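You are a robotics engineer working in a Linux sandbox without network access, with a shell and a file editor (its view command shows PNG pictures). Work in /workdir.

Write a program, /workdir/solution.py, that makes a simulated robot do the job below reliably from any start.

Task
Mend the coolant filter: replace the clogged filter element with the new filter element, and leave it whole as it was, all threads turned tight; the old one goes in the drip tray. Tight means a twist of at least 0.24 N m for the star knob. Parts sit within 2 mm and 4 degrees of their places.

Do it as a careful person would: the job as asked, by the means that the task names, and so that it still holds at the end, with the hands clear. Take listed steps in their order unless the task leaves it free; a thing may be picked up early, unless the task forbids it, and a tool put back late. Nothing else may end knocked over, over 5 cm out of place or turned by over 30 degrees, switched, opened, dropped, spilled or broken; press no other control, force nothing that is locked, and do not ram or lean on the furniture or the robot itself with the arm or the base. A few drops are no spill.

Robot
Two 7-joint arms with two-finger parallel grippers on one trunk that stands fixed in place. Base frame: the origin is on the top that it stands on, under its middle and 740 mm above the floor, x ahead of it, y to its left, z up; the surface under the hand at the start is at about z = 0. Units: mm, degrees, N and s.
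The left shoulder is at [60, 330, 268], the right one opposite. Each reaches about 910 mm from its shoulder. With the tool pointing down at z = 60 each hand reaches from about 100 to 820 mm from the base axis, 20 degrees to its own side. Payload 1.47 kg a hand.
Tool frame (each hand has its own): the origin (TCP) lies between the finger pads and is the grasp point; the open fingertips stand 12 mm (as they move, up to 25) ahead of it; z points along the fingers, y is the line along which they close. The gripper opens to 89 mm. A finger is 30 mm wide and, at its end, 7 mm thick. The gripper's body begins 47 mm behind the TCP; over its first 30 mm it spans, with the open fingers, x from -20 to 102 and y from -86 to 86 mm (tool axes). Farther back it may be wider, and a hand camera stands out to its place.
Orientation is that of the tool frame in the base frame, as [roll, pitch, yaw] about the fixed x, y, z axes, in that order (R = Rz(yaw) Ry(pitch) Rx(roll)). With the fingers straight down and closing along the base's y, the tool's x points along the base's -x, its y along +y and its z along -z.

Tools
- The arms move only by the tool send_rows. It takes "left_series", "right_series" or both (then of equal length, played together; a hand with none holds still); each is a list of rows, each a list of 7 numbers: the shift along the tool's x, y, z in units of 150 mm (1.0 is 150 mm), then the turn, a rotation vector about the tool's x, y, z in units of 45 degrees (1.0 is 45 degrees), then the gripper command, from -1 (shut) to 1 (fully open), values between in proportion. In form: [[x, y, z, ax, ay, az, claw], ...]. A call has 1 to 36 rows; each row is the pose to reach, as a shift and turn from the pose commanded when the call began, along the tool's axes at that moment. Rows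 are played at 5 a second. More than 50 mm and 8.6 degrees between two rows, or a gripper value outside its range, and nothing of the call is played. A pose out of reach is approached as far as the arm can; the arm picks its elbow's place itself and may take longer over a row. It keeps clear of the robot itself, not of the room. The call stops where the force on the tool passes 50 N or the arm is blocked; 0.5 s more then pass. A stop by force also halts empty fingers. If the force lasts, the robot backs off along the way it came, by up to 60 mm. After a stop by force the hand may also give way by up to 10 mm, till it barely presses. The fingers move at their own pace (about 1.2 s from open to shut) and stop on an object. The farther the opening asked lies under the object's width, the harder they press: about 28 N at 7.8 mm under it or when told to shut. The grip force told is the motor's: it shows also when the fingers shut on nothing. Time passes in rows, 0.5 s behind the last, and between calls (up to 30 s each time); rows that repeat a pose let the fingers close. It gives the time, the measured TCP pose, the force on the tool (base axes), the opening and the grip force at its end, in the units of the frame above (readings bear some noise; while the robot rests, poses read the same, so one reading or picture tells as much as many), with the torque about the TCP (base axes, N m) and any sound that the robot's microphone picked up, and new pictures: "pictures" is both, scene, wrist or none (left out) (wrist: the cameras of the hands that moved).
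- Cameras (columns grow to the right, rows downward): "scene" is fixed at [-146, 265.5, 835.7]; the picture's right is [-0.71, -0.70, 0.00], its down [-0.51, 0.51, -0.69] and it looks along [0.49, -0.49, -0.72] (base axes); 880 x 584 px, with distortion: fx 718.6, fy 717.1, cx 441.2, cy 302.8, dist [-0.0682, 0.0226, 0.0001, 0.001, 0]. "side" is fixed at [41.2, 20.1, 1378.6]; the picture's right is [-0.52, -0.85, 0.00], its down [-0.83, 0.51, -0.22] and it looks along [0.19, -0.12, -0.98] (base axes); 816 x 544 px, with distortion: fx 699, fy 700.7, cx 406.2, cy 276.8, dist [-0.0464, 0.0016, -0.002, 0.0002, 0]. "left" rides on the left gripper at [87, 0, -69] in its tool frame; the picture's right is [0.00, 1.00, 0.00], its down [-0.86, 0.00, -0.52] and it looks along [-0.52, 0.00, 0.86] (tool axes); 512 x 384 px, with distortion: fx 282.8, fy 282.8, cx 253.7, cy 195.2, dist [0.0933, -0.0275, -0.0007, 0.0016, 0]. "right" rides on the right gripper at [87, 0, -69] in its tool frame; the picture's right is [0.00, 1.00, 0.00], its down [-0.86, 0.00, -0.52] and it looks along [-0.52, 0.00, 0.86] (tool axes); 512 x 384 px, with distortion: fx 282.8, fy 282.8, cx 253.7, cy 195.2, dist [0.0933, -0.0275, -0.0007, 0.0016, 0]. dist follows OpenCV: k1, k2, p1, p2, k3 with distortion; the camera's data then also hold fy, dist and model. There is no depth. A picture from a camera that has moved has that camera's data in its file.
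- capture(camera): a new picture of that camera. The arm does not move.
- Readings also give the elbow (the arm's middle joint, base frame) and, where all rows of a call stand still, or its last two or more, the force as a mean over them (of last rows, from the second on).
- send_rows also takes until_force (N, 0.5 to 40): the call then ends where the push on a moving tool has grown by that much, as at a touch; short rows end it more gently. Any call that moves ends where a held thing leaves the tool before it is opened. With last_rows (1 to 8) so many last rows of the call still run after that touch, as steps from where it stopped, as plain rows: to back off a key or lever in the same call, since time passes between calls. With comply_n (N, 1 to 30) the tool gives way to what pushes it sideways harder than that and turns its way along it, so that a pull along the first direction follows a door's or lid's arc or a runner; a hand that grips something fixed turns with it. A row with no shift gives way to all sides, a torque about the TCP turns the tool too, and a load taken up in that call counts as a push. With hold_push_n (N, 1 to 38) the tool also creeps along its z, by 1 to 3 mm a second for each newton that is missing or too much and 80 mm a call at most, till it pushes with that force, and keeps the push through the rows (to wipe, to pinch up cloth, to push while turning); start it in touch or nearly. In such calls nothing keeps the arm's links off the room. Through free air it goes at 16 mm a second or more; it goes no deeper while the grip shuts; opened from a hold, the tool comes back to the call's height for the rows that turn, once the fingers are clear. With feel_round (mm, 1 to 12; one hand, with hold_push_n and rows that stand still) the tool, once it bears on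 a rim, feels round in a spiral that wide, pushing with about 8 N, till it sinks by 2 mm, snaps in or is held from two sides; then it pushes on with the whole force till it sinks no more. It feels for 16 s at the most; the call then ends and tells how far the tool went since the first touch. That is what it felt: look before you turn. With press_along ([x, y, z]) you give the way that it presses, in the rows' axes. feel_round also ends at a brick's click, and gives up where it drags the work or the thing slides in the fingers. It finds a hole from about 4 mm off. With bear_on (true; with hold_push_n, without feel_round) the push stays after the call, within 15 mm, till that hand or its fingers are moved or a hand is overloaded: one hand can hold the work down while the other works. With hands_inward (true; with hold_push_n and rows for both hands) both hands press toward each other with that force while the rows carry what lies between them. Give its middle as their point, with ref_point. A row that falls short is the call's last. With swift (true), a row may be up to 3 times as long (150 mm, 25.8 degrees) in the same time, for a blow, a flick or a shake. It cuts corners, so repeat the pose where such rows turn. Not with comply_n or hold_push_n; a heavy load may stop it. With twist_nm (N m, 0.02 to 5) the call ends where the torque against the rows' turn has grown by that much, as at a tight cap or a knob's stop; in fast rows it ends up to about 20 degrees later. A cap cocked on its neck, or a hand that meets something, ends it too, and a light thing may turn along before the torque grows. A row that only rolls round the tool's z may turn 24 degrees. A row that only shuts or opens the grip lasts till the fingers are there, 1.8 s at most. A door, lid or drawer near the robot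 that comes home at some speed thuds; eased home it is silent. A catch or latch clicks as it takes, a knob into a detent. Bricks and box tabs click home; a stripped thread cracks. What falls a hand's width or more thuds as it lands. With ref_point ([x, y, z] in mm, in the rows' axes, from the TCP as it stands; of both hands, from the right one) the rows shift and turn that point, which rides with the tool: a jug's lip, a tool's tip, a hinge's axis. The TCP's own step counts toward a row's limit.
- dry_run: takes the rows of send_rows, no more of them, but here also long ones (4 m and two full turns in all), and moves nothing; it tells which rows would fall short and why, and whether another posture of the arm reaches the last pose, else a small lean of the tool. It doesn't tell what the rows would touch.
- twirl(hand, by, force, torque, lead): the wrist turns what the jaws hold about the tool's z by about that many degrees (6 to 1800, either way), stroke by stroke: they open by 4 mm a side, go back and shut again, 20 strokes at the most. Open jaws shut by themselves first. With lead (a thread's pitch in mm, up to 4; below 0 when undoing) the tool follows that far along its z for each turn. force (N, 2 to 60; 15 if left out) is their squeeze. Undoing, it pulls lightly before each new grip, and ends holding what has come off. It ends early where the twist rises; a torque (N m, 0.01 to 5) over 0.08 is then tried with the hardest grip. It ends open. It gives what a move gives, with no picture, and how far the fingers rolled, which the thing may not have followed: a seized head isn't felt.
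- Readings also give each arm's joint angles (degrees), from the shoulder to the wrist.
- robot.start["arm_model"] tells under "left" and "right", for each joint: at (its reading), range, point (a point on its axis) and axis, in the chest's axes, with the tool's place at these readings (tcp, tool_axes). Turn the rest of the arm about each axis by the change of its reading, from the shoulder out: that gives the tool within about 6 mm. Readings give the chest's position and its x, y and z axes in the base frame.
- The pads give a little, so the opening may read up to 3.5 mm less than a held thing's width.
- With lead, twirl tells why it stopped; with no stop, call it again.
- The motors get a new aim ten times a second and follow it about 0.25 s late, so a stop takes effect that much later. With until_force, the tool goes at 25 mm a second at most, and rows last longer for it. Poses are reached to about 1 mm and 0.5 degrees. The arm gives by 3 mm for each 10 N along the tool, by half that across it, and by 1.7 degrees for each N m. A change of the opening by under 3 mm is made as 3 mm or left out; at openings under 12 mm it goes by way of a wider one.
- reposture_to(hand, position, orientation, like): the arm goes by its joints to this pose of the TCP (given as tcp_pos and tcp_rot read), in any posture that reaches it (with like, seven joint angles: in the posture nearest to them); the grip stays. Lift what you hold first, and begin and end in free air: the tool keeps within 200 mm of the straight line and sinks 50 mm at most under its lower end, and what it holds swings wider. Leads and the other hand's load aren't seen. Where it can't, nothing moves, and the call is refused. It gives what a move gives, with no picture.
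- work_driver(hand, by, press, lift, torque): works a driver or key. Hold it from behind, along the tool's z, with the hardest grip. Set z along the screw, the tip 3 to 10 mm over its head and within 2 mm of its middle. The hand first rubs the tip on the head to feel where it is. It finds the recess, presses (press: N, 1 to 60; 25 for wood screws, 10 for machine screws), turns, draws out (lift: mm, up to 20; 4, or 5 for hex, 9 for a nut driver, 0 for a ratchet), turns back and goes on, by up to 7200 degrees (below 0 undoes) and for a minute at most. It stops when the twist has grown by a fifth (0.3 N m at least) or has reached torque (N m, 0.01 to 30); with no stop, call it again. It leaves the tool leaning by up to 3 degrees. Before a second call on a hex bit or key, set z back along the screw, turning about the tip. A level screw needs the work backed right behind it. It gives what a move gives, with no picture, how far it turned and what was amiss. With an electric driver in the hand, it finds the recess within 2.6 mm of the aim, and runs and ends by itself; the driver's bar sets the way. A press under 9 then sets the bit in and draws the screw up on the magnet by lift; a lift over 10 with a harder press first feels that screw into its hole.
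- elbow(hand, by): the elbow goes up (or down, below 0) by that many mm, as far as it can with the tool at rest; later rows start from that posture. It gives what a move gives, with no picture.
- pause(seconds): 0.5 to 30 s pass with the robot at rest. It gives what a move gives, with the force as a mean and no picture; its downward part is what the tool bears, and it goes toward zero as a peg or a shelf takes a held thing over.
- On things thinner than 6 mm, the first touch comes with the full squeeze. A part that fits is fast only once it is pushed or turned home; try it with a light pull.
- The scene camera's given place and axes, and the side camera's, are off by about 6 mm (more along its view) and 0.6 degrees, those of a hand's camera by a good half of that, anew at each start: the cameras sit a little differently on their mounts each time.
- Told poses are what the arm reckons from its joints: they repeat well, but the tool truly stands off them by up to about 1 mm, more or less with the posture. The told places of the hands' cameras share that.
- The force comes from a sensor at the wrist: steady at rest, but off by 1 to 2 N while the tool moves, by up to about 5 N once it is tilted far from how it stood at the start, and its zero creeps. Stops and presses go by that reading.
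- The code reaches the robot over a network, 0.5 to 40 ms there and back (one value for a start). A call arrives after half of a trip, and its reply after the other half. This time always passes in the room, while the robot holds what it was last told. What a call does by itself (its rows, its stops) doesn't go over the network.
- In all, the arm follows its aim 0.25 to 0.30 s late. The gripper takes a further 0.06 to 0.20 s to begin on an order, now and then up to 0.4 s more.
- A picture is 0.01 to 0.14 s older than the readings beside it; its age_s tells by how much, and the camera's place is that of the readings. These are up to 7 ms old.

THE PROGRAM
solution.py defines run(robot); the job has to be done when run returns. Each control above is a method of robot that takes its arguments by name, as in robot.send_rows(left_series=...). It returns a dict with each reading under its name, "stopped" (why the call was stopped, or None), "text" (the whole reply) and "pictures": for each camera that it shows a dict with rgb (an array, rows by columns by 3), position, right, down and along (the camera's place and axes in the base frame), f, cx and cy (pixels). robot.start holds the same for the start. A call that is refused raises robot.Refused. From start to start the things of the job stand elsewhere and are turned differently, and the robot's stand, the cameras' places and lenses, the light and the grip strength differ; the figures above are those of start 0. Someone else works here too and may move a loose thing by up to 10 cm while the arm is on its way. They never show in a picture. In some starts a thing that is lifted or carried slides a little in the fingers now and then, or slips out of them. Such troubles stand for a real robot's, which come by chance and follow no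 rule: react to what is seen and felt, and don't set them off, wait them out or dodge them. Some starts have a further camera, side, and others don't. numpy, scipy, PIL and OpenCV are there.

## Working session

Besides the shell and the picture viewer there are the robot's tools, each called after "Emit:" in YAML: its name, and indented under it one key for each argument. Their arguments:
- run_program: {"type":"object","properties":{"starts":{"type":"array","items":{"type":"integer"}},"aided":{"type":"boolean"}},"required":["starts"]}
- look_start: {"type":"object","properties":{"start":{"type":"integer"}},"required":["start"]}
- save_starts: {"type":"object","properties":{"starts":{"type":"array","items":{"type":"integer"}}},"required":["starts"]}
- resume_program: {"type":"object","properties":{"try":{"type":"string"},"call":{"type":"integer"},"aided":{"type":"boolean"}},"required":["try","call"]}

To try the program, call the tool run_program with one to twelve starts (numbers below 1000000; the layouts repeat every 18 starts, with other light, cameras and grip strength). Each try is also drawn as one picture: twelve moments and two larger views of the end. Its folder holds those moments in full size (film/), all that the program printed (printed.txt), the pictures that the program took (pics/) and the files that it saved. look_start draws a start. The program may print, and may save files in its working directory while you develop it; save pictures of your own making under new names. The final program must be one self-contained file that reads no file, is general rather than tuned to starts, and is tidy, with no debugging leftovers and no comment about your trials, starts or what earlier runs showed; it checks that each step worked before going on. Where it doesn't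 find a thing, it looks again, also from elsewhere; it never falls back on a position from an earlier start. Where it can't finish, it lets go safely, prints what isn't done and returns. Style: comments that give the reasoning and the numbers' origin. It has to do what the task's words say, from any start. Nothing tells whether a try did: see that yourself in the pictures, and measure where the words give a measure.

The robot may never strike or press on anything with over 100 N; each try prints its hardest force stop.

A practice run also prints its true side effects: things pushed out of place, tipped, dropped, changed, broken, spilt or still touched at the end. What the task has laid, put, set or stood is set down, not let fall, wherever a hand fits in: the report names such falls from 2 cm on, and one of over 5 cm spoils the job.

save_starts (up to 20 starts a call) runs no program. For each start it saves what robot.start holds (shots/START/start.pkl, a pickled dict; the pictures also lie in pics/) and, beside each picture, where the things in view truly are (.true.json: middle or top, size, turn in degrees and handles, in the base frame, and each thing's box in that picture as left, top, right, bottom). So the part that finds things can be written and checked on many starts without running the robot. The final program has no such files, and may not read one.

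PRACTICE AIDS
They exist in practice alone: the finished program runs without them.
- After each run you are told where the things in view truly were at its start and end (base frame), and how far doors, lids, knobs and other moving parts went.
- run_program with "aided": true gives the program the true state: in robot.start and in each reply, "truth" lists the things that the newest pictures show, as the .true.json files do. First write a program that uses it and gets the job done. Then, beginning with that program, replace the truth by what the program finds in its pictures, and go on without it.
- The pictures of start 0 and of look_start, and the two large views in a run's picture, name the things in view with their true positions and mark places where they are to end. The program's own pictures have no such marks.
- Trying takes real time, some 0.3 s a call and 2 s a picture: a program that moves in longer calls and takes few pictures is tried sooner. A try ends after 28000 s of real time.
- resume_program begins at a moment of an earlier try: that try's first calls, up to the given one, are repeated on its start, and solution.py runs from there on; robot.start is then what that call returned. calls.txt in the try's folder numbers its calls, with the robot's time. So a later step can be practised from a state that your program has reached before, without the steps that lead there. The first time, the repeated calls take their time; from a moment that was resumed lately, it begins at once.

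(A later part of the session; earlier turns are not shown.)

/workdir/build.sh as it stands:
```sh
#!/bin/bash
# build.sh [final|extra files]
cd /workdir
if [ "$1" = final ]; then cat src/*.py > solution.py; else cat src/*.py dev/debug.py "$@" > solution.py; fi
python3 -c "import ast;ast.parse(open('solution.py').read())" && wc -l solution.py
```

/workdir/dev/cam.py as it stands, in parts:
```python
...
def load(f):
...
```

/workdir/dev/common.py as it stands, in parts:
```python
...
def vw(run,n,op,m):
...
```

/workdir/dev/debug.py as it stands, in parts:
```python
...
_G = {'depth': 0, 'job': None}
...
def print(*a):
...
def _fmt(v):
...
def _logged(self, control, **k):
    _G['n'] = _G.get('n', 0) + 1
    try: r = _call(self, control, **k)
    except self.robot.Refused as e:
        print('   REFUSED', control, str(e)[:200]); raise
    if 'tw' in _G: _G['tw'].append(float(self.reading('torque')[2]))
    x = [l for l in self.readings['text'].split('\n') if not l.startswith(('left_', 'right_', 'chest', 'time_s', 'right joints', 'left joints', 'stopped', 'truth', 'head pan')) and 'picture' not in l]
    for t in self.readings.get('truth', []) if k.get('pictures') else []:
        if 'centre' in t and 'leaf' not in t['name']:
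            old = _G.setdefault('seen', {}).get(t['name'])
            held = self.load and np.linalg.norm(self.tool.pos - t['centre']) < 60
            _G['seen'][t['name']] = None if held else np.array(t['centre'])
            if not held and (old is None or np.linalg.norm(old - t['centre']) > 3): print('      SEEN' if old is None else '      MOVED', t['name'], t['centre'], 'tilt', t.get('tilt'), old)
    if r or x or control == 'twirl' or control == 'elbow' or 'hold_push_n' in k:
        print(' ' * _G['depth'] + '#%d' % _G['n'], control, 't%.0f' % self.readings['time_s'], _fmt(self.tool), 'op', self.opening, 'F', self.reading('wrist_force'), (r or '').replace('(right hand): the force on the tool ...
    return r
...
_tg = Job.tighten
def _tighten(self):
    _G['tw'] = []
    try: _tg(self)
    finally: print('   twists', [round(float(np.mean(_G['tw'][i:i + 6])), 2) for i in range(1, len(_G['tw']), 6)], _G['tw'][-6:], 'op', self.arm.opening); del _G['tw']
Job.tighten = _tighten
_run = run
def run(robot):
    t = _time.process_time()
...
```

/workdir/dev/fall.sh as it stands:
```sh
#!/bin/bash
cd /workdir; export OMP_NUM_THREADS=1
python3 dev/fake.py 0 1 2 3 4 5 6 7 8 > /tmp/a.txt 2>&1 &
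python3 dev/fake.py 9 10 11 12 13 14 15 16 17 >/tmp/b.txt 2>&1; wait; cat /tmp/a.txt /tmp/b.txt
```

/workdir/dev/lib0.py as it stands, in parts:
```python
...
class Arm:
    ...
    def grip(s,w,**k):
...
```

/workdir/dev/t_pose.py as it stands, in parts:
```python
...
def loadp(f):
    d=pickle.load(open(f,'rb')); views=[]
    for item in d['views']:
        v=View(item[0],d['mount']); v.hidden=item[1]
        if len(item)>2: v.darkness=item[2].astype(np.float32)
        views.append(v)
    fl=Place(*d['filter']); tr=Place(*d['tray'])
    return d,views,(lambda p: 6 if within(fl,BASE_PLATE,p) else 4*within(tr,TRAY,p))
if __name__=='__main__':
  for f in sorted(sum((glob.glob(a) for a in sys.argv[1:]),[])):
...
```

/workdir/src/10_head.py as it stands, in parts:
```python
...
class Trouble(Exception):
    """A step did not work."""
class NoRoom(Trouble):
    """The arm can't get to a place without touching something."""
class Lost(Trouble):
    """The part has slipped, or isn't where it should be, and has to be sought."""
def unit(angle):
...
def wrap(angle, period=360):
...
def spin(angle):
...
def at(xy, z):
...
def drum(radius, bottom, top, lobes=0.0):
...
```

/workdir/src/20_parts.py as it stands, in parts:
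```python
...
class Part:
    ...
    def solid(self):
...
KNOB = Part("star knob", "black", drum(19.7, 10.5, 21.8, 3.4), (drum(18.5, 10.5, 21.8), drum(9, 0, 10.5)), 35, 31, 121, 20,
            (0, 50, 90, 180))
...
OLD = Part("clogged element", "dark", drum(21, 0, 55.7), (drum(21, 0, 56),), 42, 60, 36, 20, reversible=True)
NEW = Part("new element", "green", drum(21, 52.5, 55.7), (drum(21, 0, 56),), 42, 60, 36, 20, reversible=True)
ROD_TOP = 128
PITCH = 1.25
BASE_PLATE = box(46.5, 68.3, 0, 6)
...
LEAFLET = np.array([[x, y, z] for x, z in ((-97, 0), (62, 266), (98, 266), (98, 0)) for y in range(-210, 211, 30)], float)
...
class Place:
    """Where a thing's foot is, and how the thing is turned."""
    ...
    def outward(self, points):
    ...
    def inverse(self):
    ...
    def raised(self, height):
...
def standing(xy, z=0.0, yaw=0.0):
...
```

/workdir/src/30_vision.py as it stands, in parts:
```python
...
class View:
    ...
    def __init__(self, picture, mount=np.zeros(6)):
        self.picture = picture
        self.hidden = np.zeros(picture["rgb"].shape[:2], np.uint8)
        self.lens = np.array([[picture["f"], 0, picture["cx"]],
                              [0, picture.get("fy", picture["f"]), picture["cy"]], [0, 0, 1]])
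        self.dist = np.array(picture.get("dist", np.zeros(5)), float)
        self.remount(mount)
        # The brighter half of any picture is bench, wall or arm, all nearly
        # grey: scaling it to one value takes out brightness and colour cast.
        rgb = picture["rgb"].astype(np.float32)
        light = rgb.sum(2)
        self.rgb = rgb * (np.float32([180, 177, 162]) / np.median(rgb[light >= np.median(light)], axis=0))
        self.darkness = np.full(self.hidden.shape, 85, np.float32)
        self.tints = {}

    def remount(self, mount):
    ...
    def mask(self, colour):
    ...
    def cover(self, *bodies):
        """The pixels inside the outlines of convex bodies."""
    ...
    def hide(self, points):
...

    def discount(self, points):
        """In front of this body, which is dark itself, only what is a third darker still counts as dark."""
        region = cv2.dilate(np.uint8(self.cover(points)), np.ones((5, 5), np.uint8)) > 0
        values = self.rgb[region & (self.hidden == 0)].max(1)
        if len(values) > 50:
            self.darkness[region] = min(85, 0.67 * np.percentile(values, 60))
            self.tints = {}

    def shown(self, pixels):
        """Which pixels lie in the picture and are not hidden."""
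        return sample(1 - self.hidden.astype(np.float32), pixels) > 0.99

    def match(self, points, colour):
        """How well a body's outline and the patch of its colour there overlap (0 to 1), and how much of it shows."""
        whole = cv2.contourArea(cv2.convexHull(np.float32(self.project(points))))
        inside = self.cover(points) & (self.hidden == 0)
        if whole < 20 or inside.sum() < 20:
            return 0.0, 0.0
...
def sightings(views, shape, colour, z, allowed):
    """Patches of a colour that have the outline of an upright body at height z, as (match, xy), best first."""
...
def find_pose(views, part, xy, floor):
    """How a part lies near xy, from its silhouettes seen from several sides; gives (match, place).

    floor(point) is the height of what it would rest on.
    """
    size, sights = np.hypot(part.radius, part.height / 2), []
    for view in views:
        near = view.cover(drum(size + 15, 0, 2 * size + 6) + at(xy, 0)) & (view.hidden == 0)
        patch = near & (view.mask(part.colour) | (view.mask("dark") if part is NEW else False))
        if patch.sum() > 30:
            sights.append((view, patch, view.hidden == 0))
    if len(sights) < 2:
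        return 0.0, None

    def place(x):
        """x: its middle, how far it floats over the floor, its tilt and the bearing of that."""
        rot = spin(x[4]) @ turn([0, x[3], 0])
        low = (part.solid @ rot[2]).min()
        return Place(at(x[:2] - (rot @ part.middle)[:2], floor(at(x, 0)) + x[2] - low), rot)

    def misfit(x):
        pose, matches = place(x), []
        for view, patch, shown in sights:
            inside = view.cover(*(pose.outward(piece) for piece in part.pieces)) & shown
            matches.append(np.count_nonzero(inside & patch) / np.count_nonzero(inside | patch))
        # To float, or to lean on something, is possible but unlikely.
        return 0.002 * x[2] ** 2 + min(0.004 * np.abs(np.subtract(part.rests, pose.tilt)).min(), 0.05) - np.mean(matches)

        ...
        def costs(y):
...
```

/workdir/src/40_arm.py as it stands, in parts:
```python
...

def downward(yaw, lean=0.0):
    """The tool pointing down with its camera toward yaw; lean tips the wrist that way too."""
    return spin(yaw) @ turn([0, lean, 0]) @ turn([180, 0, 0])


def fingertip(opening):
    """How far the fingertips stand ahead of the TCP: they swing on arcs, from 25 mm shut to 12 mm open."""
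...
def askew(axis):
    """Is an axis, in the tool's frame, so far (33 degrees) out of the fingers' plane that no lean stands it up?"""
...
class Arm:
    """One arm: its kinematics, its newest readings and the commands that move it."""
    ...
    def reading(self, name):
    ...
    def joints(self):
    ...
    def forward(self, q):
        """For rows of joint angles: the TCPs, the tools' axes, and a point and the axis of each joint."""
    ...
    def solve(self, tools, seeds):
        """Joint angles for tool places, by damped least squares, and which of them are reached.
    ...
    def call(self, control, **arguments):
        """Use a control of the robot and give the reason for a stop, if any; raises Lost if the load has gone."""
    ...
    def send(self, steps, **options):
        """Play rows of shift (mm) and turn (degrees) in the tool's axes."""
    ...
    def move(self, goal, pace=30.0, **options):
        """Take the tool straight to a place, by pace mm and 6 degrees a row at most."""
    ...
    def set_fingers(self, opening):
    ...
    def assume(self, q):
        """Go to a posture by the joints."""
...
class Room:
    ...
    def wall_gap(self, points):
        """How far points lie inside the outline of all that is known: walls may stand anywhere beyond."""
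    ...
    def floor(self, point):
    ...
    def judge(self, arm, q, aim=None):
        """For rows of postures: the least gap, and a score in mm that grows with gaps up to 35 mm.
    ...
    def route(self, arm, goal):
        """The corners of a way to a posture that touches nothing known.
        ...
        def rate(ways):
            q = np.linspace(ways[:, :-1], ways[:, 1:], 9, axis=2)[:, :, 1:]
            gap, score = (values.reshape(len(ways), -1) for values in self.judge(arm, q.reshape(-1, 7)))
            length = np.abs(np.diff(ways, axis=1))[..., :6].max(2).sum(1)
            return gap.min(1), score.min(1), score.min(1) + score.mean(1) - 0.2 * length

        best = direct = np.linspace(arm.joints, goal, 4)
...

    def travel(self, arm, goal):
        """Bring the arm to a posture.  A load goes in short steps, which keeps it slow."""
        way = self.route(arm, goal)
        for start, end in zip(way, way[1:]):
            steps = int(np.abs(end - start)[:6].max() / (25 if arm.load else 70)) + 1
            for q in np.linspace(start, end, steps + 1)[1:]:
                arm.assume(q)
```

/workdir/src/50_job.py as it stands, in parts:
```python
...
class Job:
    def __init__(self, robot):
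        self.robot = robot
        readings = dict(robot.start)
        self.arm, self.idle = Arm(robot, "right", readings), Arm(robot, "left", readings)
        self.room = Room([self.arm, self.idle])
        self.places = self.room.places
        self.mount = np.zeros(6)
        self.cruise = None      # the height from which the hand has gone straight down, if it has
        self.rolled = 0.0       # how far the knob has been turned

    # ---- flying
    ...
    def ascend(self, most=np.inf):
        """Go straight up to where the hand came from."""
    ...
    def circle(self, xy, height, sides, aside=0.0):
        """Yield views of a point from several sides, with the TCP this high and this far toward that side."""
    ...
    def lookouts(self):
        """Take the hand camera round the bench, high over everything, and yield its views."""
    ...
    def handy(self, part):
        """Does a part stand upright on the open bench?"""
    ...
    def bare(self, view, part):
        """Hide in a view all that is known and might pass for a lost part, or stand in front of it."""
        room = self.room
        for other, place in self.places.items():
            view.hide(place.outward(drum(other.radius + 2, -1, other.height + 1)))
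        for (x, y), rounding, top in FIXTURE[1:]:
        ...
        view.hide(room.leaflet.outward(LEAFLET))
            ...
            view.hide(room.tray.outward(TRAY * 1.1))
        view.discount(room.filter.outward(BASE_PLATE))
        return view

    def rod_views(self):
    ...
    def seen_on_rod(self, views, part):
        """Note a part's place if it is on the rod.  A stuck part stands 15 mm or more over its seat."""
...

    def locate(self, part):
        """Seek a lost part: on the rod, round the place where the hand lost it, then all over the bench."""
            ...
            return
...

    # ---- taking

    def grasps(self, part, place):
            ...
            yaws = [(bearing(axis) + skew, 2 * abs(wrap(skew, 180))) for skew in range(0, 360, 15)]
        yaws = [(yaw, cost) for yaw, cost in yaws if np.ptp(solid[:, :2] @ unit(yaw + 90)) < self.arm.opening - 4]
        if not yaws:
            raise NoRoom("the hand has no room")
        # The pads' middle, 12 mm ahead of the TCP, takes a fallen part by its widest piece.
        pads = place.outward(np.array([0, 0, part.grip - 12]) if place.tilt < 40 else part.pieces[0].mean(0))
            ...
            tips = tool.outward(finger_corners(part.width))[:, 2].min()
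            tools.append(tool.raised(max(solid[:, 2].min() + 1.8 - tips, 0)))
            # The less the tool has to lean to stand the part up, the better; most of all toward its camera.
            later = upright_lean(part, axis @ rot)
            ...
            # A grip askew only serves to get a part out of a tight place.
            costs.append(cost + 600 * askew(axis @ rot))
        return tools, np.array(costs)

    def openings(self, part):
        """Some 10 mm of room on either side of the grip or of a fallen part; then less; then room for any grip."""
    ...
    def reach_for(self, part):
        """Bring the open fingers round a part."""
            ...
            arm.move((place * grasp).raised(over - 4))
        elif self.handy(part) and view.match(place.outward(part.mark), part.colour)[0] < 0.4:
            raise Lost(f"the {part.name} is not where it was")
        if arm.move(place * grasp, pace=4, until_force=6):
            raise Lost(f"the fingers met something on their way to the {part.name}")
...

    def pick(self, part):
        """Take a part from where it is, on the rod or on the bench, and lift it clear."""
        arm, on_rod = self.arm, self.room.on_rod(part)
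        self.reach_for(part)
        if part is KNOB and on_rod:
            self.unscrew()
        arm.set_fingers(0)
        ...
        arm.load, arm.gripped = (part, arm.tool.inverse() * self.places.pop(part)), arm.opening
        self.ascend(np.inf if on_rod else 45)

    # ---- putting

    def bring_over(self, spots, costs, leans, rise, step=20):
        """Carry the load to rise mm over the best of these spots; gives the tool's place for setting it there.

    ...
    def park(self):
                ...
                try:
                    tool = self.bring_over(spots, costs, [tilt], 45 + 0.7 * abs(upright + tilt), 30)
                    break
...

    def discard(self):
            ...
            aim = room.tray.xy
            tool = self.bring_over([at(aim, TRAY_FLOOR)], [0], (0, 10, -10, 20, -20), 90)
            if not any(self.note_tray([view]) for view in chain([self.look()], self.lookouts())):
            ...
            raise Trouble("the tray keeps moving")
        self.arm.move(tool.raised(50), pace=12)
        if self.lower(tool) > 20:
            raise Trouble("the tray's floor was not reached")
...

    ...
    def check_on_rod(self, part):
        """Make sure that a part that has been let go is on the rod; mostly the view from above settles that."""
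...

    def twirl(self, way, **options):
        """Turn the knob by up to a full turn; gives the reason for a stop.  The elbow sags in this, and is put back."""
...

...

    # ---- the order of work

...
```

View /workdir/v/a.png

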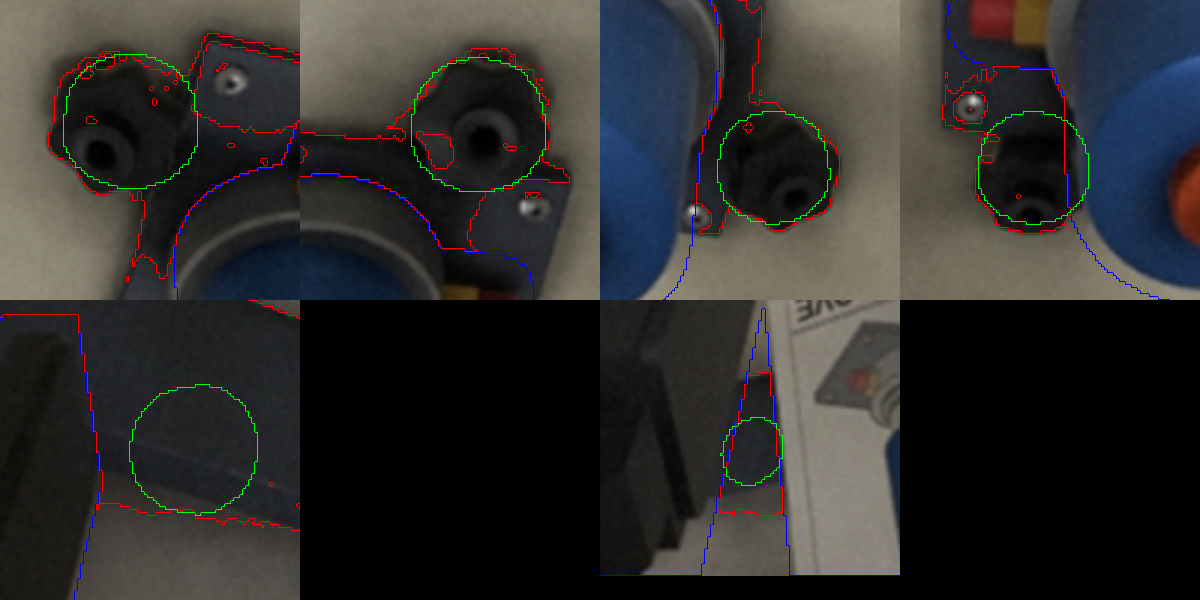

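```bash
cd /workdir && cp -r src old/src_v3 && python3 - <<'E'
import re
def sub(f, a, b):
    s=open(f).read(); assert s.count(a)==1, (f, a[:50], s.count(a)); open(f,'w').write(s.replace(a,b))
def between(f, a, b, new):
    s=open(f).read(); i=s.index(a); j=s.index(b,i); open(f,'w').write(s[:i]+new+s[j:])
V,A,J='src/30_vision.py','src/40_arm.py','src/50_job.py'
# ---- vision
sub(V,'''        self.darkness = np.full(self.hidden.shape, 85, np.float32)
''','''        self.darkness = np.full(self.hidden.shape, 85, np.float32)
        self.trust = np.ones(self.hidden.shape, np.float32)
''')
between(V,'    def discount(self, points):','    def shown(self, pixels):','''    def discount(self, points):
        """In front of this body, which is dark itself, only what is a third darker still counts as dark, and counts less."""
        region = cv2.dilate(np.uint8(self.cover(points)), np.ones((5, 5), np.uint8)) > 0
        values = self.rgb[region & (self.hidden == 0)].max(1)
        if len(values) > 50:
            self.darkness[region], self.trust[region] = min(85, 0.67 * np.percentile(values, 60)), 0.25
            self.tints = {}

    def bridge(self, colour):
        """Give a colour also to what lies between its patches, up to 90 pixels apart: an element's length from close by."""
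        _, labels, stats, _ = cv2.connectedComponentsWithStats(np.uint8(self.mask(colour)))
        patches = np.uint8((labels > 0) & (stats[labels, cv2.CC_STAT_AREA] >= 12))
        count, groups = cv2.connectedComponents(cv2.dilate(patches, np.ones((91, 91), np.uint8)))
        for i in range(1, count):
            cv2.fillConvexPoly(self.tints[colour], cv2.convexHull(cv2.findNonZero(patches * (groups == i))), 1)

''')
sub(V,'''        near = view.cover(drum(size + 15, 0, 2 * size + 6) + at(xy, 0)) & (view.hidden == 0)
        patch = near & (view.mask(part.colour) | (view.mask("dark") if part is NEW else False))
        if patch.sum() > 30:
            sights.append((view, patch, view.hidden == 0))
''','''        patch = view.cover(drum(size + 15, 0, 2 * size + 6) + at(xy, 0)) & view.mask(part.colour)
        if patch.sum() > 30:
            sights.append((view, patch, view.trust * (view.hidden == 0)))
''')
sub(V,'''        for view, patch, shown in sights:
            inside = view.cover(*(pose.outward(piece) for piece in part.pieces)) & shown
            matches.append(np.count_nonzero(inside & patch) / np.count_nonzero(inside | patch))
''','''        for view, patch, trust in sights:
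            inside = view.cover(*(pose.outward(piece) for piece in part.pieces))
            matches.append(trust[inside & patch].sum() / trust[inside | patch].sum())
''')
# ---- arm
sub(A,'''            return gap.min(1), score.min(1), score.min(1) + score.mean(1) - 0.2 * length
''','''            # A load had better go round a thing than over it.
            height = arm.forward(ways.reshape(-1, 7))[0][:, 2].reshape(len(ways), -1).sum(1) if arm.load else 0
            return gap.min(1), score.min(1), score.min(1) + score.mean(1) - 0.2 * length - 0.1 * height
''')
between(A,'    def travel(self, arm, goal):','                arm.assume(q)','''    def sink(self, arm, before, q, after):
        """Lower a posture on a way till the load is at carrying height, or passes something by 16 mm."""
        (pos,), (rot,), _, _ = arm.forward(q[None])
        tool, (part, held) = Place(pos, rot), arm.load
        spare = max((tool * held).outward(part.solid)[:, 2].min() - CARRY, 0)
        lower, reached = arm.solve([tool.raised(-drop) for drop in np.linspace(0, spare, 10)], [q] * 10)
        ways = np.concatenate([np.linspace(end, lower, 10, axis=1) for end in (before, after)], 1)
        gap, score = (values.reshape(10, -1) for values in self.judge(arm, ways.reshape(-1, 7)))
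        free = reached & ((gap >= np.minimum(gap[0], 16) - 0.5) & (score > score[0] - 40)).all(1)
        return lower[free][-1] if free.any() else q

    def travel(self, arm, goal):
        """Bring the arm to a posture.  A load goes slowly, in short steps, and low: if it slips, it hasn't far to fall."""
        corners = self.route(arm, goal)
        way = [arm.joints]
        for start, end in zip(corners, corners[1:]):
            steps = int(np.abs(end - start)[:6].max() / (18 if arm.load else 70)) + 1
            way += list(np.linspace(start, end, steps + 1)[1:])
        for i in range(1, len(way) - 1) if arm.load else ():
            way[i] = self.sink(arm, *way[i - 1:i + 2])
        for q in way[1:]:
''')
sub(A,'                arm.assume(q)','            arm.assume(q)')
sub(A,'def downward(yaw, lean=0.0):','''CARRY = 35  # how high over the bench a load travels: just over the tray's rim and the small parts


def downward(yaw, lean=0.0):''')
# ---- job
sub(J,'''        self.rolled = 0.0       # how far the knob has been turned
''','''        self.located = None     # the part that has been sought out since the last pick
''')
sub(J,'''        view.discount(room.filter.outward(BASE_PLATE))
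        return view
''','''        if part in (KNOB, OLD):
            view.discount(room.filter.outward(BASE_PLATE))
        if part is NEW:
            view.bridge(NEW.colour)     # only its end caps are green
        return view
''')
between(J,'    def locate(self, part):','    # ---- taking','''    def poses(self, part, near):
        """Look closely at each patch that may be a lost part, first round a point, then anywhere; yields (match, place)."""
        room, tried = self.room, []

        def allowed(_, point):
            # The bench ends some 80 mm behind the robot's middle.
            return room.wall_gap(point) > -150 and point[0] > -80

        for search in (self.circle(near, 300, (0, 120, -120)), self.lookouts()):
            wide = [self.bare(view, part) for view in search]
            for match, xy in sightings(wide, part.solid, part.colour, 0, allowed)[:8]:
                if match > 0.2 and all(np.linalg.norm(xy - other) > 25 for other in tried):
                    tried.append(xy)
                    close = [self.bare(view, part) for view in self.circle(xy, 140, (-130, -45, 45, 130), 50)]
                    yield find_pose(close if len(close) > 2 else close + wide, part, xy, room.floor)

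    def locate(self, part):
        """Seek a lost part, on the rod or on the bench."""
        arm, room = self.arm, self.room
        near = arm.tool.xy
        # Up there the hand is clear of the part, however it lies.
        arm.move(arm.tool.raised(max(150 - arm.tool.pos[2], 0)))
        if np.linalg.norm(near - room.filter.xy) < 40 and self.seen_on_rod(self.rod_views(), part):
            return
        # In the open a part matches by 0.75 or more, a shadow by 0.55 at most; a doubtful one is tried for want of a better.
        best, found = 0.5, None
        for match, place in self.poses(part, near):
            if match > best and (match > 0.62 or room.wall_gap(place.pos) > 0):
                best, found = match, place
            if best > 0.62:
                break
        if not found:
            raise Trouble(f"the {part.name} is nowhere to be seen")
        middle = found.outward(part.middle)
        self.places[part] = standing(middle) if found.tilt < 10 and not room.floor(middle) else found
        self.located = part
        room.known.append(found.outward(part.solid))

''')
sub(J,'''        yaws = [(yaw, cost) for yaw, cost in yaws if np.ptp(solid[:, :2] @ unit(yaw + 90)) < self.arm.opening - 4]
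        if not yaws:
            raise NoRoom("the hand has no room")
''','''        yaws = [(yaw, cost) for yaw, cost in yaws if np.ptp(solid[:, :2] @ unit(yaw + 90)) < self.arm.opening - 4]
        # Nothing else may stand where the fingertips pass as they close.
        sweep = np.array(list(product((-13, 0, 13), np.linspace(-0.5, 0.5, 9) * self.arm.opening, [fingertip(part.width)])))
''')
sub(J,'''            tools.append(tool.raised(max(solid[:, 2].min() + 1.8 - tips, 0)))
''','''            tool = tool.raised(max(solid[:, 2].min() + 1.8 - tips, 0))
            if self.room.gap(tool.outward(sweep), self.arm, place.outward(part.middle)[:2]).min() < 0:
                continue
            tools.append(tool)
''')
sub(J,'''            costs.append(cost + 600 * askew(axis @ rot))
''','''            costs.append(cost + 600 * askew(axis @ rot))
        if not tools:
            raise NoRoom("the hand has no room")
''')
sub(J,'''        elif self.handy(part) and view.match(place.outward(part.mark), part.colour)[0] < 0.4:
            raise Lost(f"the {part.name} is not where it was")
''','''        elif self.handy(part) and (part is not self.located or view.match(place.outward(part.mark), part.colour)[0] < 0.4):
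            raise Lost(f"the {part.name} does not stand as it did")
''')
sub(J,'''        self.reach_for(part)
        if part is KNOB and on_rod:''','''        self.reach_for(part)
        self.located = None
        if part is KNOB and on_rod:''')
sub(J,'self.ascend(np.inf if on_rod else 45)','self.ascend(np.inf if on_rod else CARRY)')
sub(J,'[tilt], 45 + 0.7 * abs(upright + tilt), 30)','[tilt], CARRY + 0.7 * abs(upright + tilt), 30)')
sub(J,'(0, 10, -10, 20, -20), 90)','(0, 10, -10, 20, -20), CARRY + 8)')
sub(J,'''        self.arm.move(tool.raised(50), pace=12)
''','')
between(J,'    def twirl(self, way, **options):','    # ---- the order of work','''    def roll_room(self, way):
        """How far, up to 120 degrees, the hand can roll one way round (1 is clockwise).  The last joint ends at 170."""
        q = self.arm.joints + np.outer(way * np.arange(0, 121, 5), np.eye(7)[6])
        gaps, _ = self.room.judge(self.arm, q, self.room.filter.xy)
        free = (gaps > min(gaps[0] - 1, 15)) & (way * q[:, 6] < 165)
        return 5 * np.argmin(np.r_[free[1:], False])

    def strokes(self, way, **options):
        """Turn the knob one way round, following its thread, in strokes that keep the hand's camera clear of things.

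        After each, with the fingers still shut, yields the degrees turned in all and the reason for a stop, if any.
        """
        arm, first, elbow, rolled = self.arm, self.arm.tool, self.arm.reading("elbow")[2], 0
        for _ in range(60):
            self.grip(KNOB)
            before, angle = arm.tool, way * self.roll_room(way)
            stopped = arm.move(before * standing((0, 0), PITCH * angle / 360, angle), **options)
            rolled += abs(wrap(arm.tool.yaw - before.yaw))
            yield rolled, stopped
            arm.set_fingers(KNOB.width + 18)
            # The elbow sags as the hand rolls to and fro.
            if arm.reading("elbow")[2] < elbow - 10:
                arm.call("elbow", hand="right", by=elbow - arm.reading("elbow")[2])
            # Going back by whole lobes of the star, the pads meet two lobes each again.
            back = 60 * (self.roll_room(-way) // 60)
            if not back or rolled > 9 * 360:
                break
            arm.move(Place(first.pos - [0, 0, way * PITCH * rolled / 360], downward(arm.tool.yaw + way * back)))
        raise Lost("the knob does not come to the end of its thread")

    def on_thread(self):
        """Does the gripped knob withstand a light pull?"""
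        return self.arm.move(self.arm.tool.raised(7), pace=1, until_force=4)

    def unscrew(self):
        """Turn the knob till it comes off: 7 mm of thread are 5.6 turns."""
        for _ in self.strokes(-1):
            if not self.on_thread():
                tool = self.arm.tool
                self.places[KNOB] = standing(tool.xy, tool.pos[2] - KNOB.grip, tool.yaw)
                return

    def start_thread(self):
        """Set the knob on the rod's end and turn it in by 60 degrees, pressing lightly."""
        arm = self.arm
        if arm.load[1].tilt < 177:
            raise Trouble("the knob is not held along the tool's axis")
        tool = self.bring_over([at(self.room.filter.xy, ROD_TOP)], [0], [0], 30)
        tool = Place(tool.pos, tool.rot @ spin(min(self.roll_room(1) - 60, 0)))
        for _ in range(2):
            arm.move(tool.raised(12), pace=5, until_force=6)
            if self.lower(tool) > 2.5:
                raise Trouble("the knob has slid in the fingers and might start askew")
            arm.send([[0, 0, 0, 0, 0, angle] for angle in range(0, 61, 10)], hold_push_n=3)
            if self.on_thread():
                return
        raise Trouble("the knob does not catch the thread")

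    def screw_on(self):
        """Start the knob on its thread, run it down and tighten it."""
        arm = self.arm
        self.start_thread()
        arm.load = None
        for rolled, stopped in self.strokes(1, twist_nm=0.2):
            if stopped and self.roll_room(1) >= 30 and self.tighten():
                break
        # Stiff before 4.5 turns, it is cross-threaded or bears on something that isn't home.
        if rolled < 4.5 * 360:
            raise Lost("the knob did not run down its thread")
        arm.set_fingers(self.openings(KNOB)[0])
        self.ascend()
        self.check_on_rod(KNOB)

    def tighten(self):
        """Go on by up to 30 degrees in steps of some 0.06 N m; True once the twist is well over the 0.24 N m asked.

        Single readings chatter by 0.25 N m, so a mean of six decides.
        """
        arm = self.arm
        for _ in range(10):
            twists = []
            for step in (3, 0, 0, 0, 0, 0):
                arm.send([[0, 0, 0, 0, 0, step]])
                twists.append(arm.reading("torque")[2])
            if np.mean(twists) > 0.45:
                return True
        return False

''')
between(J,'    def pick(self, part):','    # ---- putting','''    def grip(self, part, askew=False):
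        """Shut the fingers, and tell by their opening that the part is between them."""
        self.arm.set_fingers(0)
        # The pads give by up to 3.5 mm, and the knob's star is 5 mm wider across its points.
        least, most = part.width - 3.5, part.width + (6 if part is KNOB else 3.5)
        if askew:
            least, most = 0.6 * min(part.width, part.height), np.hypot(2 * part.radius, part.height)
        if not least < self.arm.opening < most:
            raise Lost(f"the fingers did not close on the {part.name}")

    def pick(self, part):
        """Take a part from where it is, on the rod or on the bench, and lift it clear."""
        arm, on_rod = self.arm, self.room.on_rod(part)
        self.reach_for(part)
        self.located = None
        if part is KNOB and on_rod:
            self.unscrew()
        self.grip(part, self.places[part].tilt > 10)
        arm.load, arm.gripped = (part, arm.tool.inverse() * self.places.pop(part)), arm.opening
        self.ascend(np.inf if on_rod else CARRY)

'''.replace('askew','fallen'))
sub('dev/t_pose.py',"        views.append(v)\n","        views.append(v)\n        if d['part'] in ('KNOB','OLD'): v.trust[cv2.dilate(np.uint8(v.cover(Place(*d['filter']).outward(BASE_PLATE))),np.ones((5,5),np.uint8))>0]=0.25\n        if d['part']=='NEW': v.bridge('green')\n")
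sub('dev/debug.py',"_tg(self)\n","return _tg(self)\n")
sub('dev/debug.py',"range(1, len(_G['tw']), 6)","range(0, len(_G['tw']), 6)")
sub('dev/debug.py',"_run = run\n",'''_st = Job.strokes
def _strokes(self, way, **k):
    for rolled, stopped in _st(self, way, **k):
        print('   stroke', _G['n'], 't%.0f' % self.arm.readings['time_s'], int(rolled), _fmt(self.arm.tool), 'op', self.arm.opening, 'F', self.arm.reading('wrist_force'), 'Tz', self.arm.reading('torque')[2], self.arm.joints.round().astype(int), (stopped or '')[:60])
        yield rolled, stopped
Job.strokes = _strokes
_as = Arm.assume
def _assume_logged(self, q):
    _as(self, q)
    if self.load:
        low = (self.tool * self.load[1]).outward(self.load[0].solid)[:, 2].min()
        print('     carry t%.0f' % self.readings['time_s'], self.tool.xy.round(), 'foot %.0f' % low)
Arm.assume = _assume_logged
_run = run
''')
sub('dev/debug.py',"'truth', 'head pan')","'truth', 'head pan', 'stops so far')")
E
./build.sh && python3 dev/t_pose.py 'runs/025*/pose*.pkl' 'runs/021*/pose*.pkl' | cut -c1-140 | grep -E "NEW|KNOB|OLD" | awk '{print}' | head -90
```

```text
1627 solution.py
021_start100/pose2.pkl NEW 4 m 0.92 tilt 0 az 46 mid [ 524.7 -257.6   27.2] TRUE [523.0, -259.0, 28.0] 0 1.3s
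021_start101/pose1.pkl OLD 4 m 0.41 tilt 90 az -100 mid [-183.5 -378.    21. ] TRUE None None 1.3s
021_start101/pose2.pkl OLD 4 m 0.80 tilt 0 az -167 mid [ 394.5 -330.2   27.7] TRUE [391.0, -330.0, 28.0] 0 1.0s
021_start101/pose3.pkl OLD 4 m 0.32 tilt 90 az 63 mid [-174.3 -427.7   20.2] TRUE None None 1.3s
021_start101/pose4.pkl OLD 4 m 0.81 tilt 0 az 31 mid [ 320.8 -301.1   27. ] TRUE [317.0, -301.0, 28.0] 0 1.0s
021_start103/pose1.pkl KNOB 4 m 0.74 tilt 56 az 64 mid [150.9 -18.9  13.8] TRUE [152.0, -19.0, 14.0] 51 1.8s
021_start103/pose10.pkl KNOB 4 m 0.27 tilt 90 az 94 mid [-222.4 -169.    18.4] TRUE [152.0, -19.0, 14.0] 51 1.8s
021_start103/pose11.pkl KNOB 4 m 0.75 tilt 51 az 69 mid [151.4 -18.3  13.4] TRUE [152.0, -19.0, 14.0] 51 1.8s
021_start103/pose12.pkl KNOB 1 m 0.00 None TRUE [152.0, -19.0, 14.0] 51 0.0s
021_start103/pose13.pkl KNOB 2 m 0.42 tilt 119 az 90 mid [ 572.3 -510.2   22.2] TRUE [152.0, -19.0, 14.0] 51 1.0s
021_start103/pose14.pkl KNOB 3 m 0.23 tilt 0 az -9 mid [26.1 -8.4 12.4] TRUE [152.0, -19.0, 14.0] 51 1.4s
021_start103/pose15.pkl KNOB 2 m 0.00 None TRUE [152.0, -19.0, 14.0] 51 0.0s
021_start103/pose16.pkl KNOB 2 m 0.33 tilt 50 az -41 mid [ 255.4 -510.2   14. ] TRUE [152.0, -19.0, 14.0] 51 1.0s
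021_start103/pose17.pkl KNOB 1 m 0.00 None TRUE [152.0, -19.0, 14.0] 51 0.0s
021_start103/pose18.pkl KNOB 3 m 0.22 tilt 131 az -144 mid [-48.8 -18.2  21. ] TRUE [152.0, -19.0, 14.0] 51 1.2s
021_start103/pose19.pkl KNOB 0 m 0.00 None TRUE [152.0, -19.0, 14.0] 51 0.0s
021_start103/pose2.pkl KNOB 0 m 0.00 None TRUE [152.0, -19.0, 14.0] 51 0.0s
021_start103/pose20.pkl KNOB 4 m 0.75 tilt 57 az 59 mid [150.7 -19.   13.9] TRUE [152.0, -19.0, 14.0] 51 1.8s
021_start103/pose21.pkl KNOB 2 m 0.44 tilt 118 az 89 mid [ 559.9 -511.1   21.6] TRUE [152.0, -19.0, 14.0] 51 1.0s
021_start103/pose22.pkl KNOB 3 m 0.25 tilt 0 az 170 mid [ 25.5 -12.5  11.9] TRUE [152.0, -19.0, 14.0] 51 1.4s
021_start103/pose23.pkl KNOB 1 m 0.00 None TRUE [152.0, -19.0, 14.0] 51 0.0s
021_start103/pose24.pkl KNOB 2 m 0.35 tilt 50 az -38 mid [ 254.8 -509.5   14.2] TRUE [152.0, -19.0, 14.0] 51 0.9s
021_start103/pose25.pkl KNOB 1 m 0.00 None TRUE [152.0, -19.0, 14.0] 51 0.0s
021_start103/pose26.pkl KNOB 0 m 0.00 None TRUE [152.0, -19.0, 14.0] 51 0.0s
021_start103/pose27.pkl KNOB 0 m 0.00 None TRUE [152.0, -19.0, 14.0] 51 0.0s
021_start103/pose28.pkl KNOB 4 m 0.00 None TRUE [152.0, -19.0, 14.0] 51 0.0s
021_start103/pose29.pkl KNOB 2 m 0.31 tilt 50 az -172 mid [ 680.4 -288.6   15.1] TRUE [152.0, -19.0, 14.0] 51 0.8s
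021_start103/pose3.pkl KNOB 3 m 0.50 tilt 180 az -147 mid [158.9 121.9  15.9] TRUE [152.0, -19.0, 14.0] 51 1.3s
021_start103/pose30.pkl KNOB 3 m 0.34 tilt 90 az 156 mid [ 628. -459.   19.] TRUE [152.0, -19.0, 14.0] 51 1.4s
021_start103/pose31.pkl KNOB 1 m 0.00 None TRUE [152.0, -19.0, 14.0] 51 0.0s
021_start103/pose32.pkl KNOB 4 m 0.26 tilt 50 az -75 mid [-258.5 -165.8   14.7] TRUE [152.0, -19.0, 14.0] 51 1.8s
021_start103/pose33.pkl KNOB 4 m 0.73 tilt 50 az 50 mid [150.6 -18.8  12.8] TRUE [152.0, -19.0, 14.0] 51 1.8s
021_start103/pose4.pkl KNOB 2 m 0.46 tilt 121 az 92 mid [ 564.6 -509.9   22. ] TRUE [152.0, -19.0, 14.0] 51 1.0s
021_start103/pose5.pkl KNOB 2 m 0.31 tilt 50 az -7 mid [ 2.5 -4.  14.9] TRUE [152.0, -19.0, 14.0] 51 1.0s
021_start103/pose6.pkl KNOB 1 m 0.00 None TRUE [152.0, -19.0, 14.0] 51 0.0s
021_start103/pose7.pkl KNOB 2 m 0.33 tilt 90 az 82 mid [ 275.8 -517.5   18.1] TRUE [152.0, -19.0, 14.0] 51 1.0s
021_start103/pose8.pkl KNOB 1 m 0.00 None TRUE [152.0, -19.0, 14.0] 51 0.0s
021_start103/pose9.pkl KNOB 3 m 0.26 tilt 50 az -11 mid [-44.1 -21.8  14.8] TRUE [152.0, -19.0, 14.0] 51 1.2s
021_start104/pose1.pkl KNOB 4 m 0.86 tilt 0 az -45 mid [289.7 -61.3  10.1] TRUE [290.0, -60.0, 11.0] 0 2.0s
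021_start104/pose2.pkl KNOB 4 m 0.83 tilt 180 az 165 mid [221.9  55.3  11.1] TRUE [222.0, 56.0, 11.0] 180 2.0s
021_start104/pose3.pkl KNOB 4 m 0.85 tilt 90 az -27 mid [307.2 -60.5  17.3] TRUE [309.0, -60.0, 17.0] 90 1.9s
021_start104/pose4.pkl KNOB 4 m 0.84 tilt 90 az -24 mid [312.2 -63.2  17.8] TRUE [314.0, -63.0, 17.0] 90 1.5s
021_start104/pose5.pkl KNOB 4 m 0.85 tilt 51 az 87 mid [206.2 -25.1  13.7] TRUE [207.0, -23.0, 14.0] 51 1.9s
021_start104/pose6.pkl KNOB 3 m 0.82 tilt 180 az 19 mid [ 108.7 -127.7   11.4] TRUE [109.0, -126.0, 11.0] 180 1.5s
021_start104/pose7.pkl KNOB 4 m 0.79 tilt 90 az 150 mid [201.8 -21.   17.2] TRUE [201.0, -19.0, 17.0] 90 2.0s
021_start105/pose1.pkl NEW 1 m 0.00 None TRUE [112.0, -167.0, 28.0] 0 0.0s
021_start105/pose2.pkl NEW 2 m 0.88 tilt 0 az 74 mid [ 111.3 -166.6   27.4] TRUE [112.0, -167.0, 28.0] 0 0.7s
021_start107/pose1.pkl OLD 4 m 0.32 tilt 90 az 112 mid [ 189.8 -673.2   20.7] TRUE None None 1.3s
021_start107/pose2.pkl OLD 4 m 0.93 tilt 90 az -129 mid [ 487.9 -363.5   20.3] TRUE [488.0, -363.0, 21.0] 90 1.3s
025_start104/pose1.pkl KNOB 4 m 0.86 tilt 50 az 127 mid [170.2  -2.   13.6] TRUE [170.0, 0.0, 14.0] 51 1.9s
025_start111/pose1.pkl OLD 3 m 0.63 tilt 57 az 47 mid [ 629.8 -147.1   37.1] TRUE [628.0, -148.0, 36.0] 59 1.0s
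025_start111/pose10.pkl OLD 4 m 0.83 tilt 0 az -165 mid [419.3 201.9  27.8] TRUE [417.0, 202.0, 28.0] 0 1.3s
025_start111/pose2.pkl OLD 3 m 0.00 None TRUE [127.0, 98.0, 28.0] 0 0.0s
025_start111/pose3.pkl OLD 5 m 0.40 tilt 90 az -7 mid [-124.5  -92.6   20.4] TRUE None None 1.4s
025_start111/pose4.pkl OLD 3 m 0.38 tilt 90 az -161 mid [-121.7   66.2   21.5] TRUE None None 0.7s
025_start111/pose5.pkl OLD 3 m 0.61 tilt 90 az -80 mid [134.  100.9  21.1] TRUE None None 1.0s
025_start111/pose6.pkl OLD 4 m 0.71 tilt 0 az -93 mid [129.8  97.7  28. ] TRUE [127.0, 98.0, 28.0] 0 1.2s
025_start111/pose7.pkl OLD 3 m 0.00 None TRUE None None 0.0s
025_start111/pose8.pkl OLD 4 m 0.69 tilt 90 az -90 mid [377.4  41.7  21.1] TRUE [375.0, 41.0, 21.0] 90 1.2s
025_start111/pose9.pkl OLD 4 m 0.90 tilt 0 az -161 mid [172.9 -90.9  27.6] TRUE [171.0, -90.0, 28.0] 0 1.2s
025_start112/pose1.pkl KNOB 4 m 0.87 tilt 0 az 39 mid [219.3  19.8  10. ] TRUE [220.0, 20.0, 11.0] 0 2.0s
025_start114/pose1.pkl KNOB 4 m 0.50 tilt 50 az 168 mid [ 717.9 -391.5   15.7] TRUE [244.0, -96.0, 15.0] 166 1.0s
025_start114/pose10.pkl KNOB 3 m 0.30 tilt 90 az -12 mid [-321.9  203.3   18.2] TRUE [244.0, -96.0, 15.0] 166 1.4s
025_start114/pose11.pkl KNOB 3 m 0.29 tilt 50 az 25 mid [-342.6  232.    15.2] TRUE [244.0, -96.0, 15.0] 166 1.4s
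025_start114/pose12.pkl KNOB 3 m 0.00 None TRUE [244.0, -96.0, 15.0] 166 0.0s
025_start114/pose13.pkl KNOB 3 m 0.26 tilt 50 az 51 mid [-349.6  100.7   15. ] TRUE [244.0, -96.0, 15.0] 166 1.0s
025_start114/pose14.pkl KNOB 4 m 0.26 tilt 50 az 12 mid [-406.9  -38.1   14. ] TRUE [244.0, -96.0, 15.0] 166 1.5s
025_start114/pose15.pkl KNOB 3 m 0.20 tilt 50 az 37 mid [-300.3  196.9   15.6] TRUE [244.0, -96.0, 15.0] 166 1.5s
025_start114/pose16.pkl KNOB 4 m 0.76 tilt 179 az 94 mid [241.3 -97.   12.8] TRUE [244.0, -96.0, 15.0] 166 1.9s
025_start114/pose17.pkl KNOB 4 m 0.17 tilt 50 az -52 mid [-248.6 -425.4   14.7] TRUE [244.0, -96.0, 15.0] 166 1.5s
025_start114/pose18.pkl KNOB 8 m 0.25 tilt 50 az 158 mid [ 679.8 -575.7   14.9] TRUE [244.0, -96.0, 15.0] 166 1.8s
025_start114/pose19.pkl KNOB 8 m 0.54 tilt 180 az 153 mid [-158.3  254.    10. ] TRUE [244.0, -96.0, 15.0] 166 1.4s
025_start114/pose2.pkl KNOB 5 m 0.31 tilt 0 az -146 mid [-205.7  192.9   11.4] TRUE [244.0, -96.0, 15.0] 166 1.5s
025_start114/pose20.pkl KNOB 7 m 0.00 None TRUE [244.0, -96.0, 15.0] 166 0.0s
025_start114/pose21.pkl KNOB 3 m 0.00 None TRUE [244.0, -96.0, 15.0] 166 0.0s
025_start114/pose22.pkl KNOB 3 m 0.26 tilt 50 az -136 mid [-204.5  359.4   15.2] TRUE [244.0, -96.0, 15.0] 166 1.0s
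025_start114/pose23.pkl KNOB 3 m 0.55 tilt 179 az -158 mid [-165.5  -55.3   10.4] TRUE [244.0, -96.0, 15.0] 166 1.0s
025_start114/pose24.pkl KNOB 3 m 0.27 tilt 50 az 39 mid [-316.6  115.3   14.9] TRUE [244.0, -96.0, 15.0] 166 1.0s
025_start114/pose25.pkl KNOB 3 m 0.00 None TRUE [244.0, -96.0, 15.0] 166 0.0s
025_start114/pose26.pkl KNOB 4 m 0.26 tilt 50 az -18 mid [-341.8  199.    15. ] TRUE [244.0, -96.0, 15.0] 166 1.9s
025_start114/pose27.pkl KNOB 5 m 0.28 tilt 50 az 15 mid [-364.6  -41.5   14.9] TRUE [244.0, -96.0, 15.0] 166 1.5s
025_start114/pose28.pkl KNOB 5 m 0.26 tilt 90 az 117 mid [-71.2 -17.7  19.8] TRUE [244.0, -96.0, 15.0] 166 1.9s
025_start114/pose29.pkl KNOB 4 m 0.77 tilt 180 az -152 mid [241.3 -97.   12.8] TRUE [244.0, -96.0, 15.0] 166 1.9s
025_start114/pose3.pkl KNOB 4 m 0.77 tilt 180 az 12 mid [241.6 -97.1  12.8] TRUE [244.0, -96.0, 15.0] 166 2.0s
025_start114/pose30.pkl KNOB 4 m 0.17 tilt 50 az -59 mid [-250.8 -427.7   14.5] TRUE [244.0, -96.0, 15.0] 166 1.5s
025_start114/pose31.pkl KNOB 9 m 0.33 tilt 50 az 151 mid [ 680.1 -579.7   14.8] TRUE [244.0, -96.0, 15.0] 166 1.6s
025_start114/pose32.pkl KNOB 10 m 0.39 tilt 180 az 28 mid [-157.8  255.5   10.3] TRUE [244.0, -96.0, 15.0] 166 1.7s
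025_start114/pose33.pkl KNOB 3 m 0.00 None TRUE [244.0, -96.0, 15.0] 166 0.0s
025_start114/pose34.pkl KNOB 3 m 0.00 None TRUE [244.0, -96.0, 15.0] 166 0.0s
025_start114/pose35.pkl KNOB 3 m 0.27 tilt 50 az 30 mid [-316.5  115.4   14.5] TRUE [244.0, -96.0, 15.0] 166 1.0s
```

```bash
cd /workdir && grep -E "^calibrate" runs/025_start119/log.txt; python3 - <<'E'
import sys; sys.path.insert(0,'dev')
from common import *
import re
m=np.array(eval(re.search(r'\[.*?\]',[l for l in open('runs/025_start119/log.txt') if l.startswith('calibrate')][0]).group(0)))
l=[l for l in open('runs/025_start119/log.txt') if l.startswith('survey')][0]; print(l)
p=re.findall(r'P\((\S+) (\S+) \S+ y(\S+)',l); leaf=standing((float(p[3][0]),float(p[3][1])),0,float(p[3][2]))
views=[vw('025_start119',n,62,m) for n in (175,177,180,182,184,186)]
for v in views: v.hide(leaf.outward(LEAFLET)); v.bridge('green')
print([(round(a,2),b.round()) for a,b in sightings(views,NEW.solid,'green',0,lambda *a:True)])
m,p=find_pose(views,NEW,np.array([313,-102.]),lambda p:0); print(m,p.tilt,p.outward(NEW.middle))
E
ls runs/02[015]_*/pics/000_side.png | wc -l; ls -d runs/02[015]_* | wc -l; ./dev/fall.sh 2>&1 | tail -20
```

```text
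calibrate = None P(178.6 -111.2 0.0 y-0 t0.0)[1.85, -1.45, -10.62, -0.06, -0.09, 0.35]P(178.6 -111.6 121.0 y0 t0.0)
survey = None P(175.2 -101.2 0.0 y0 t0.0)P(382.2 -467.8 0.0 y4 t0.0)P(218.7 -234.3 0.0 y0 t0.0)P(530.0 -85.0 0.0 y-8 t0.0)

[(np.float64(0.74), array([ 312., -100.])), (np.float64(0.7), array([ 309., -100.])), (np.float64(0.67), array([ 313., -100.])), (np.float64(0.66), array([ 310., -100.])), (np.float64(0.64), array([ 312., -100.])), (np.float64(0.54), array([312., -98.]))]
0.8480626846122137 89.97581761061302 [ 310.7  -101.23   20.7 ]
36
36
Still running in the background as job /tmp/bash_jobs.1000/333b1dddfadd (pid 7287).
```

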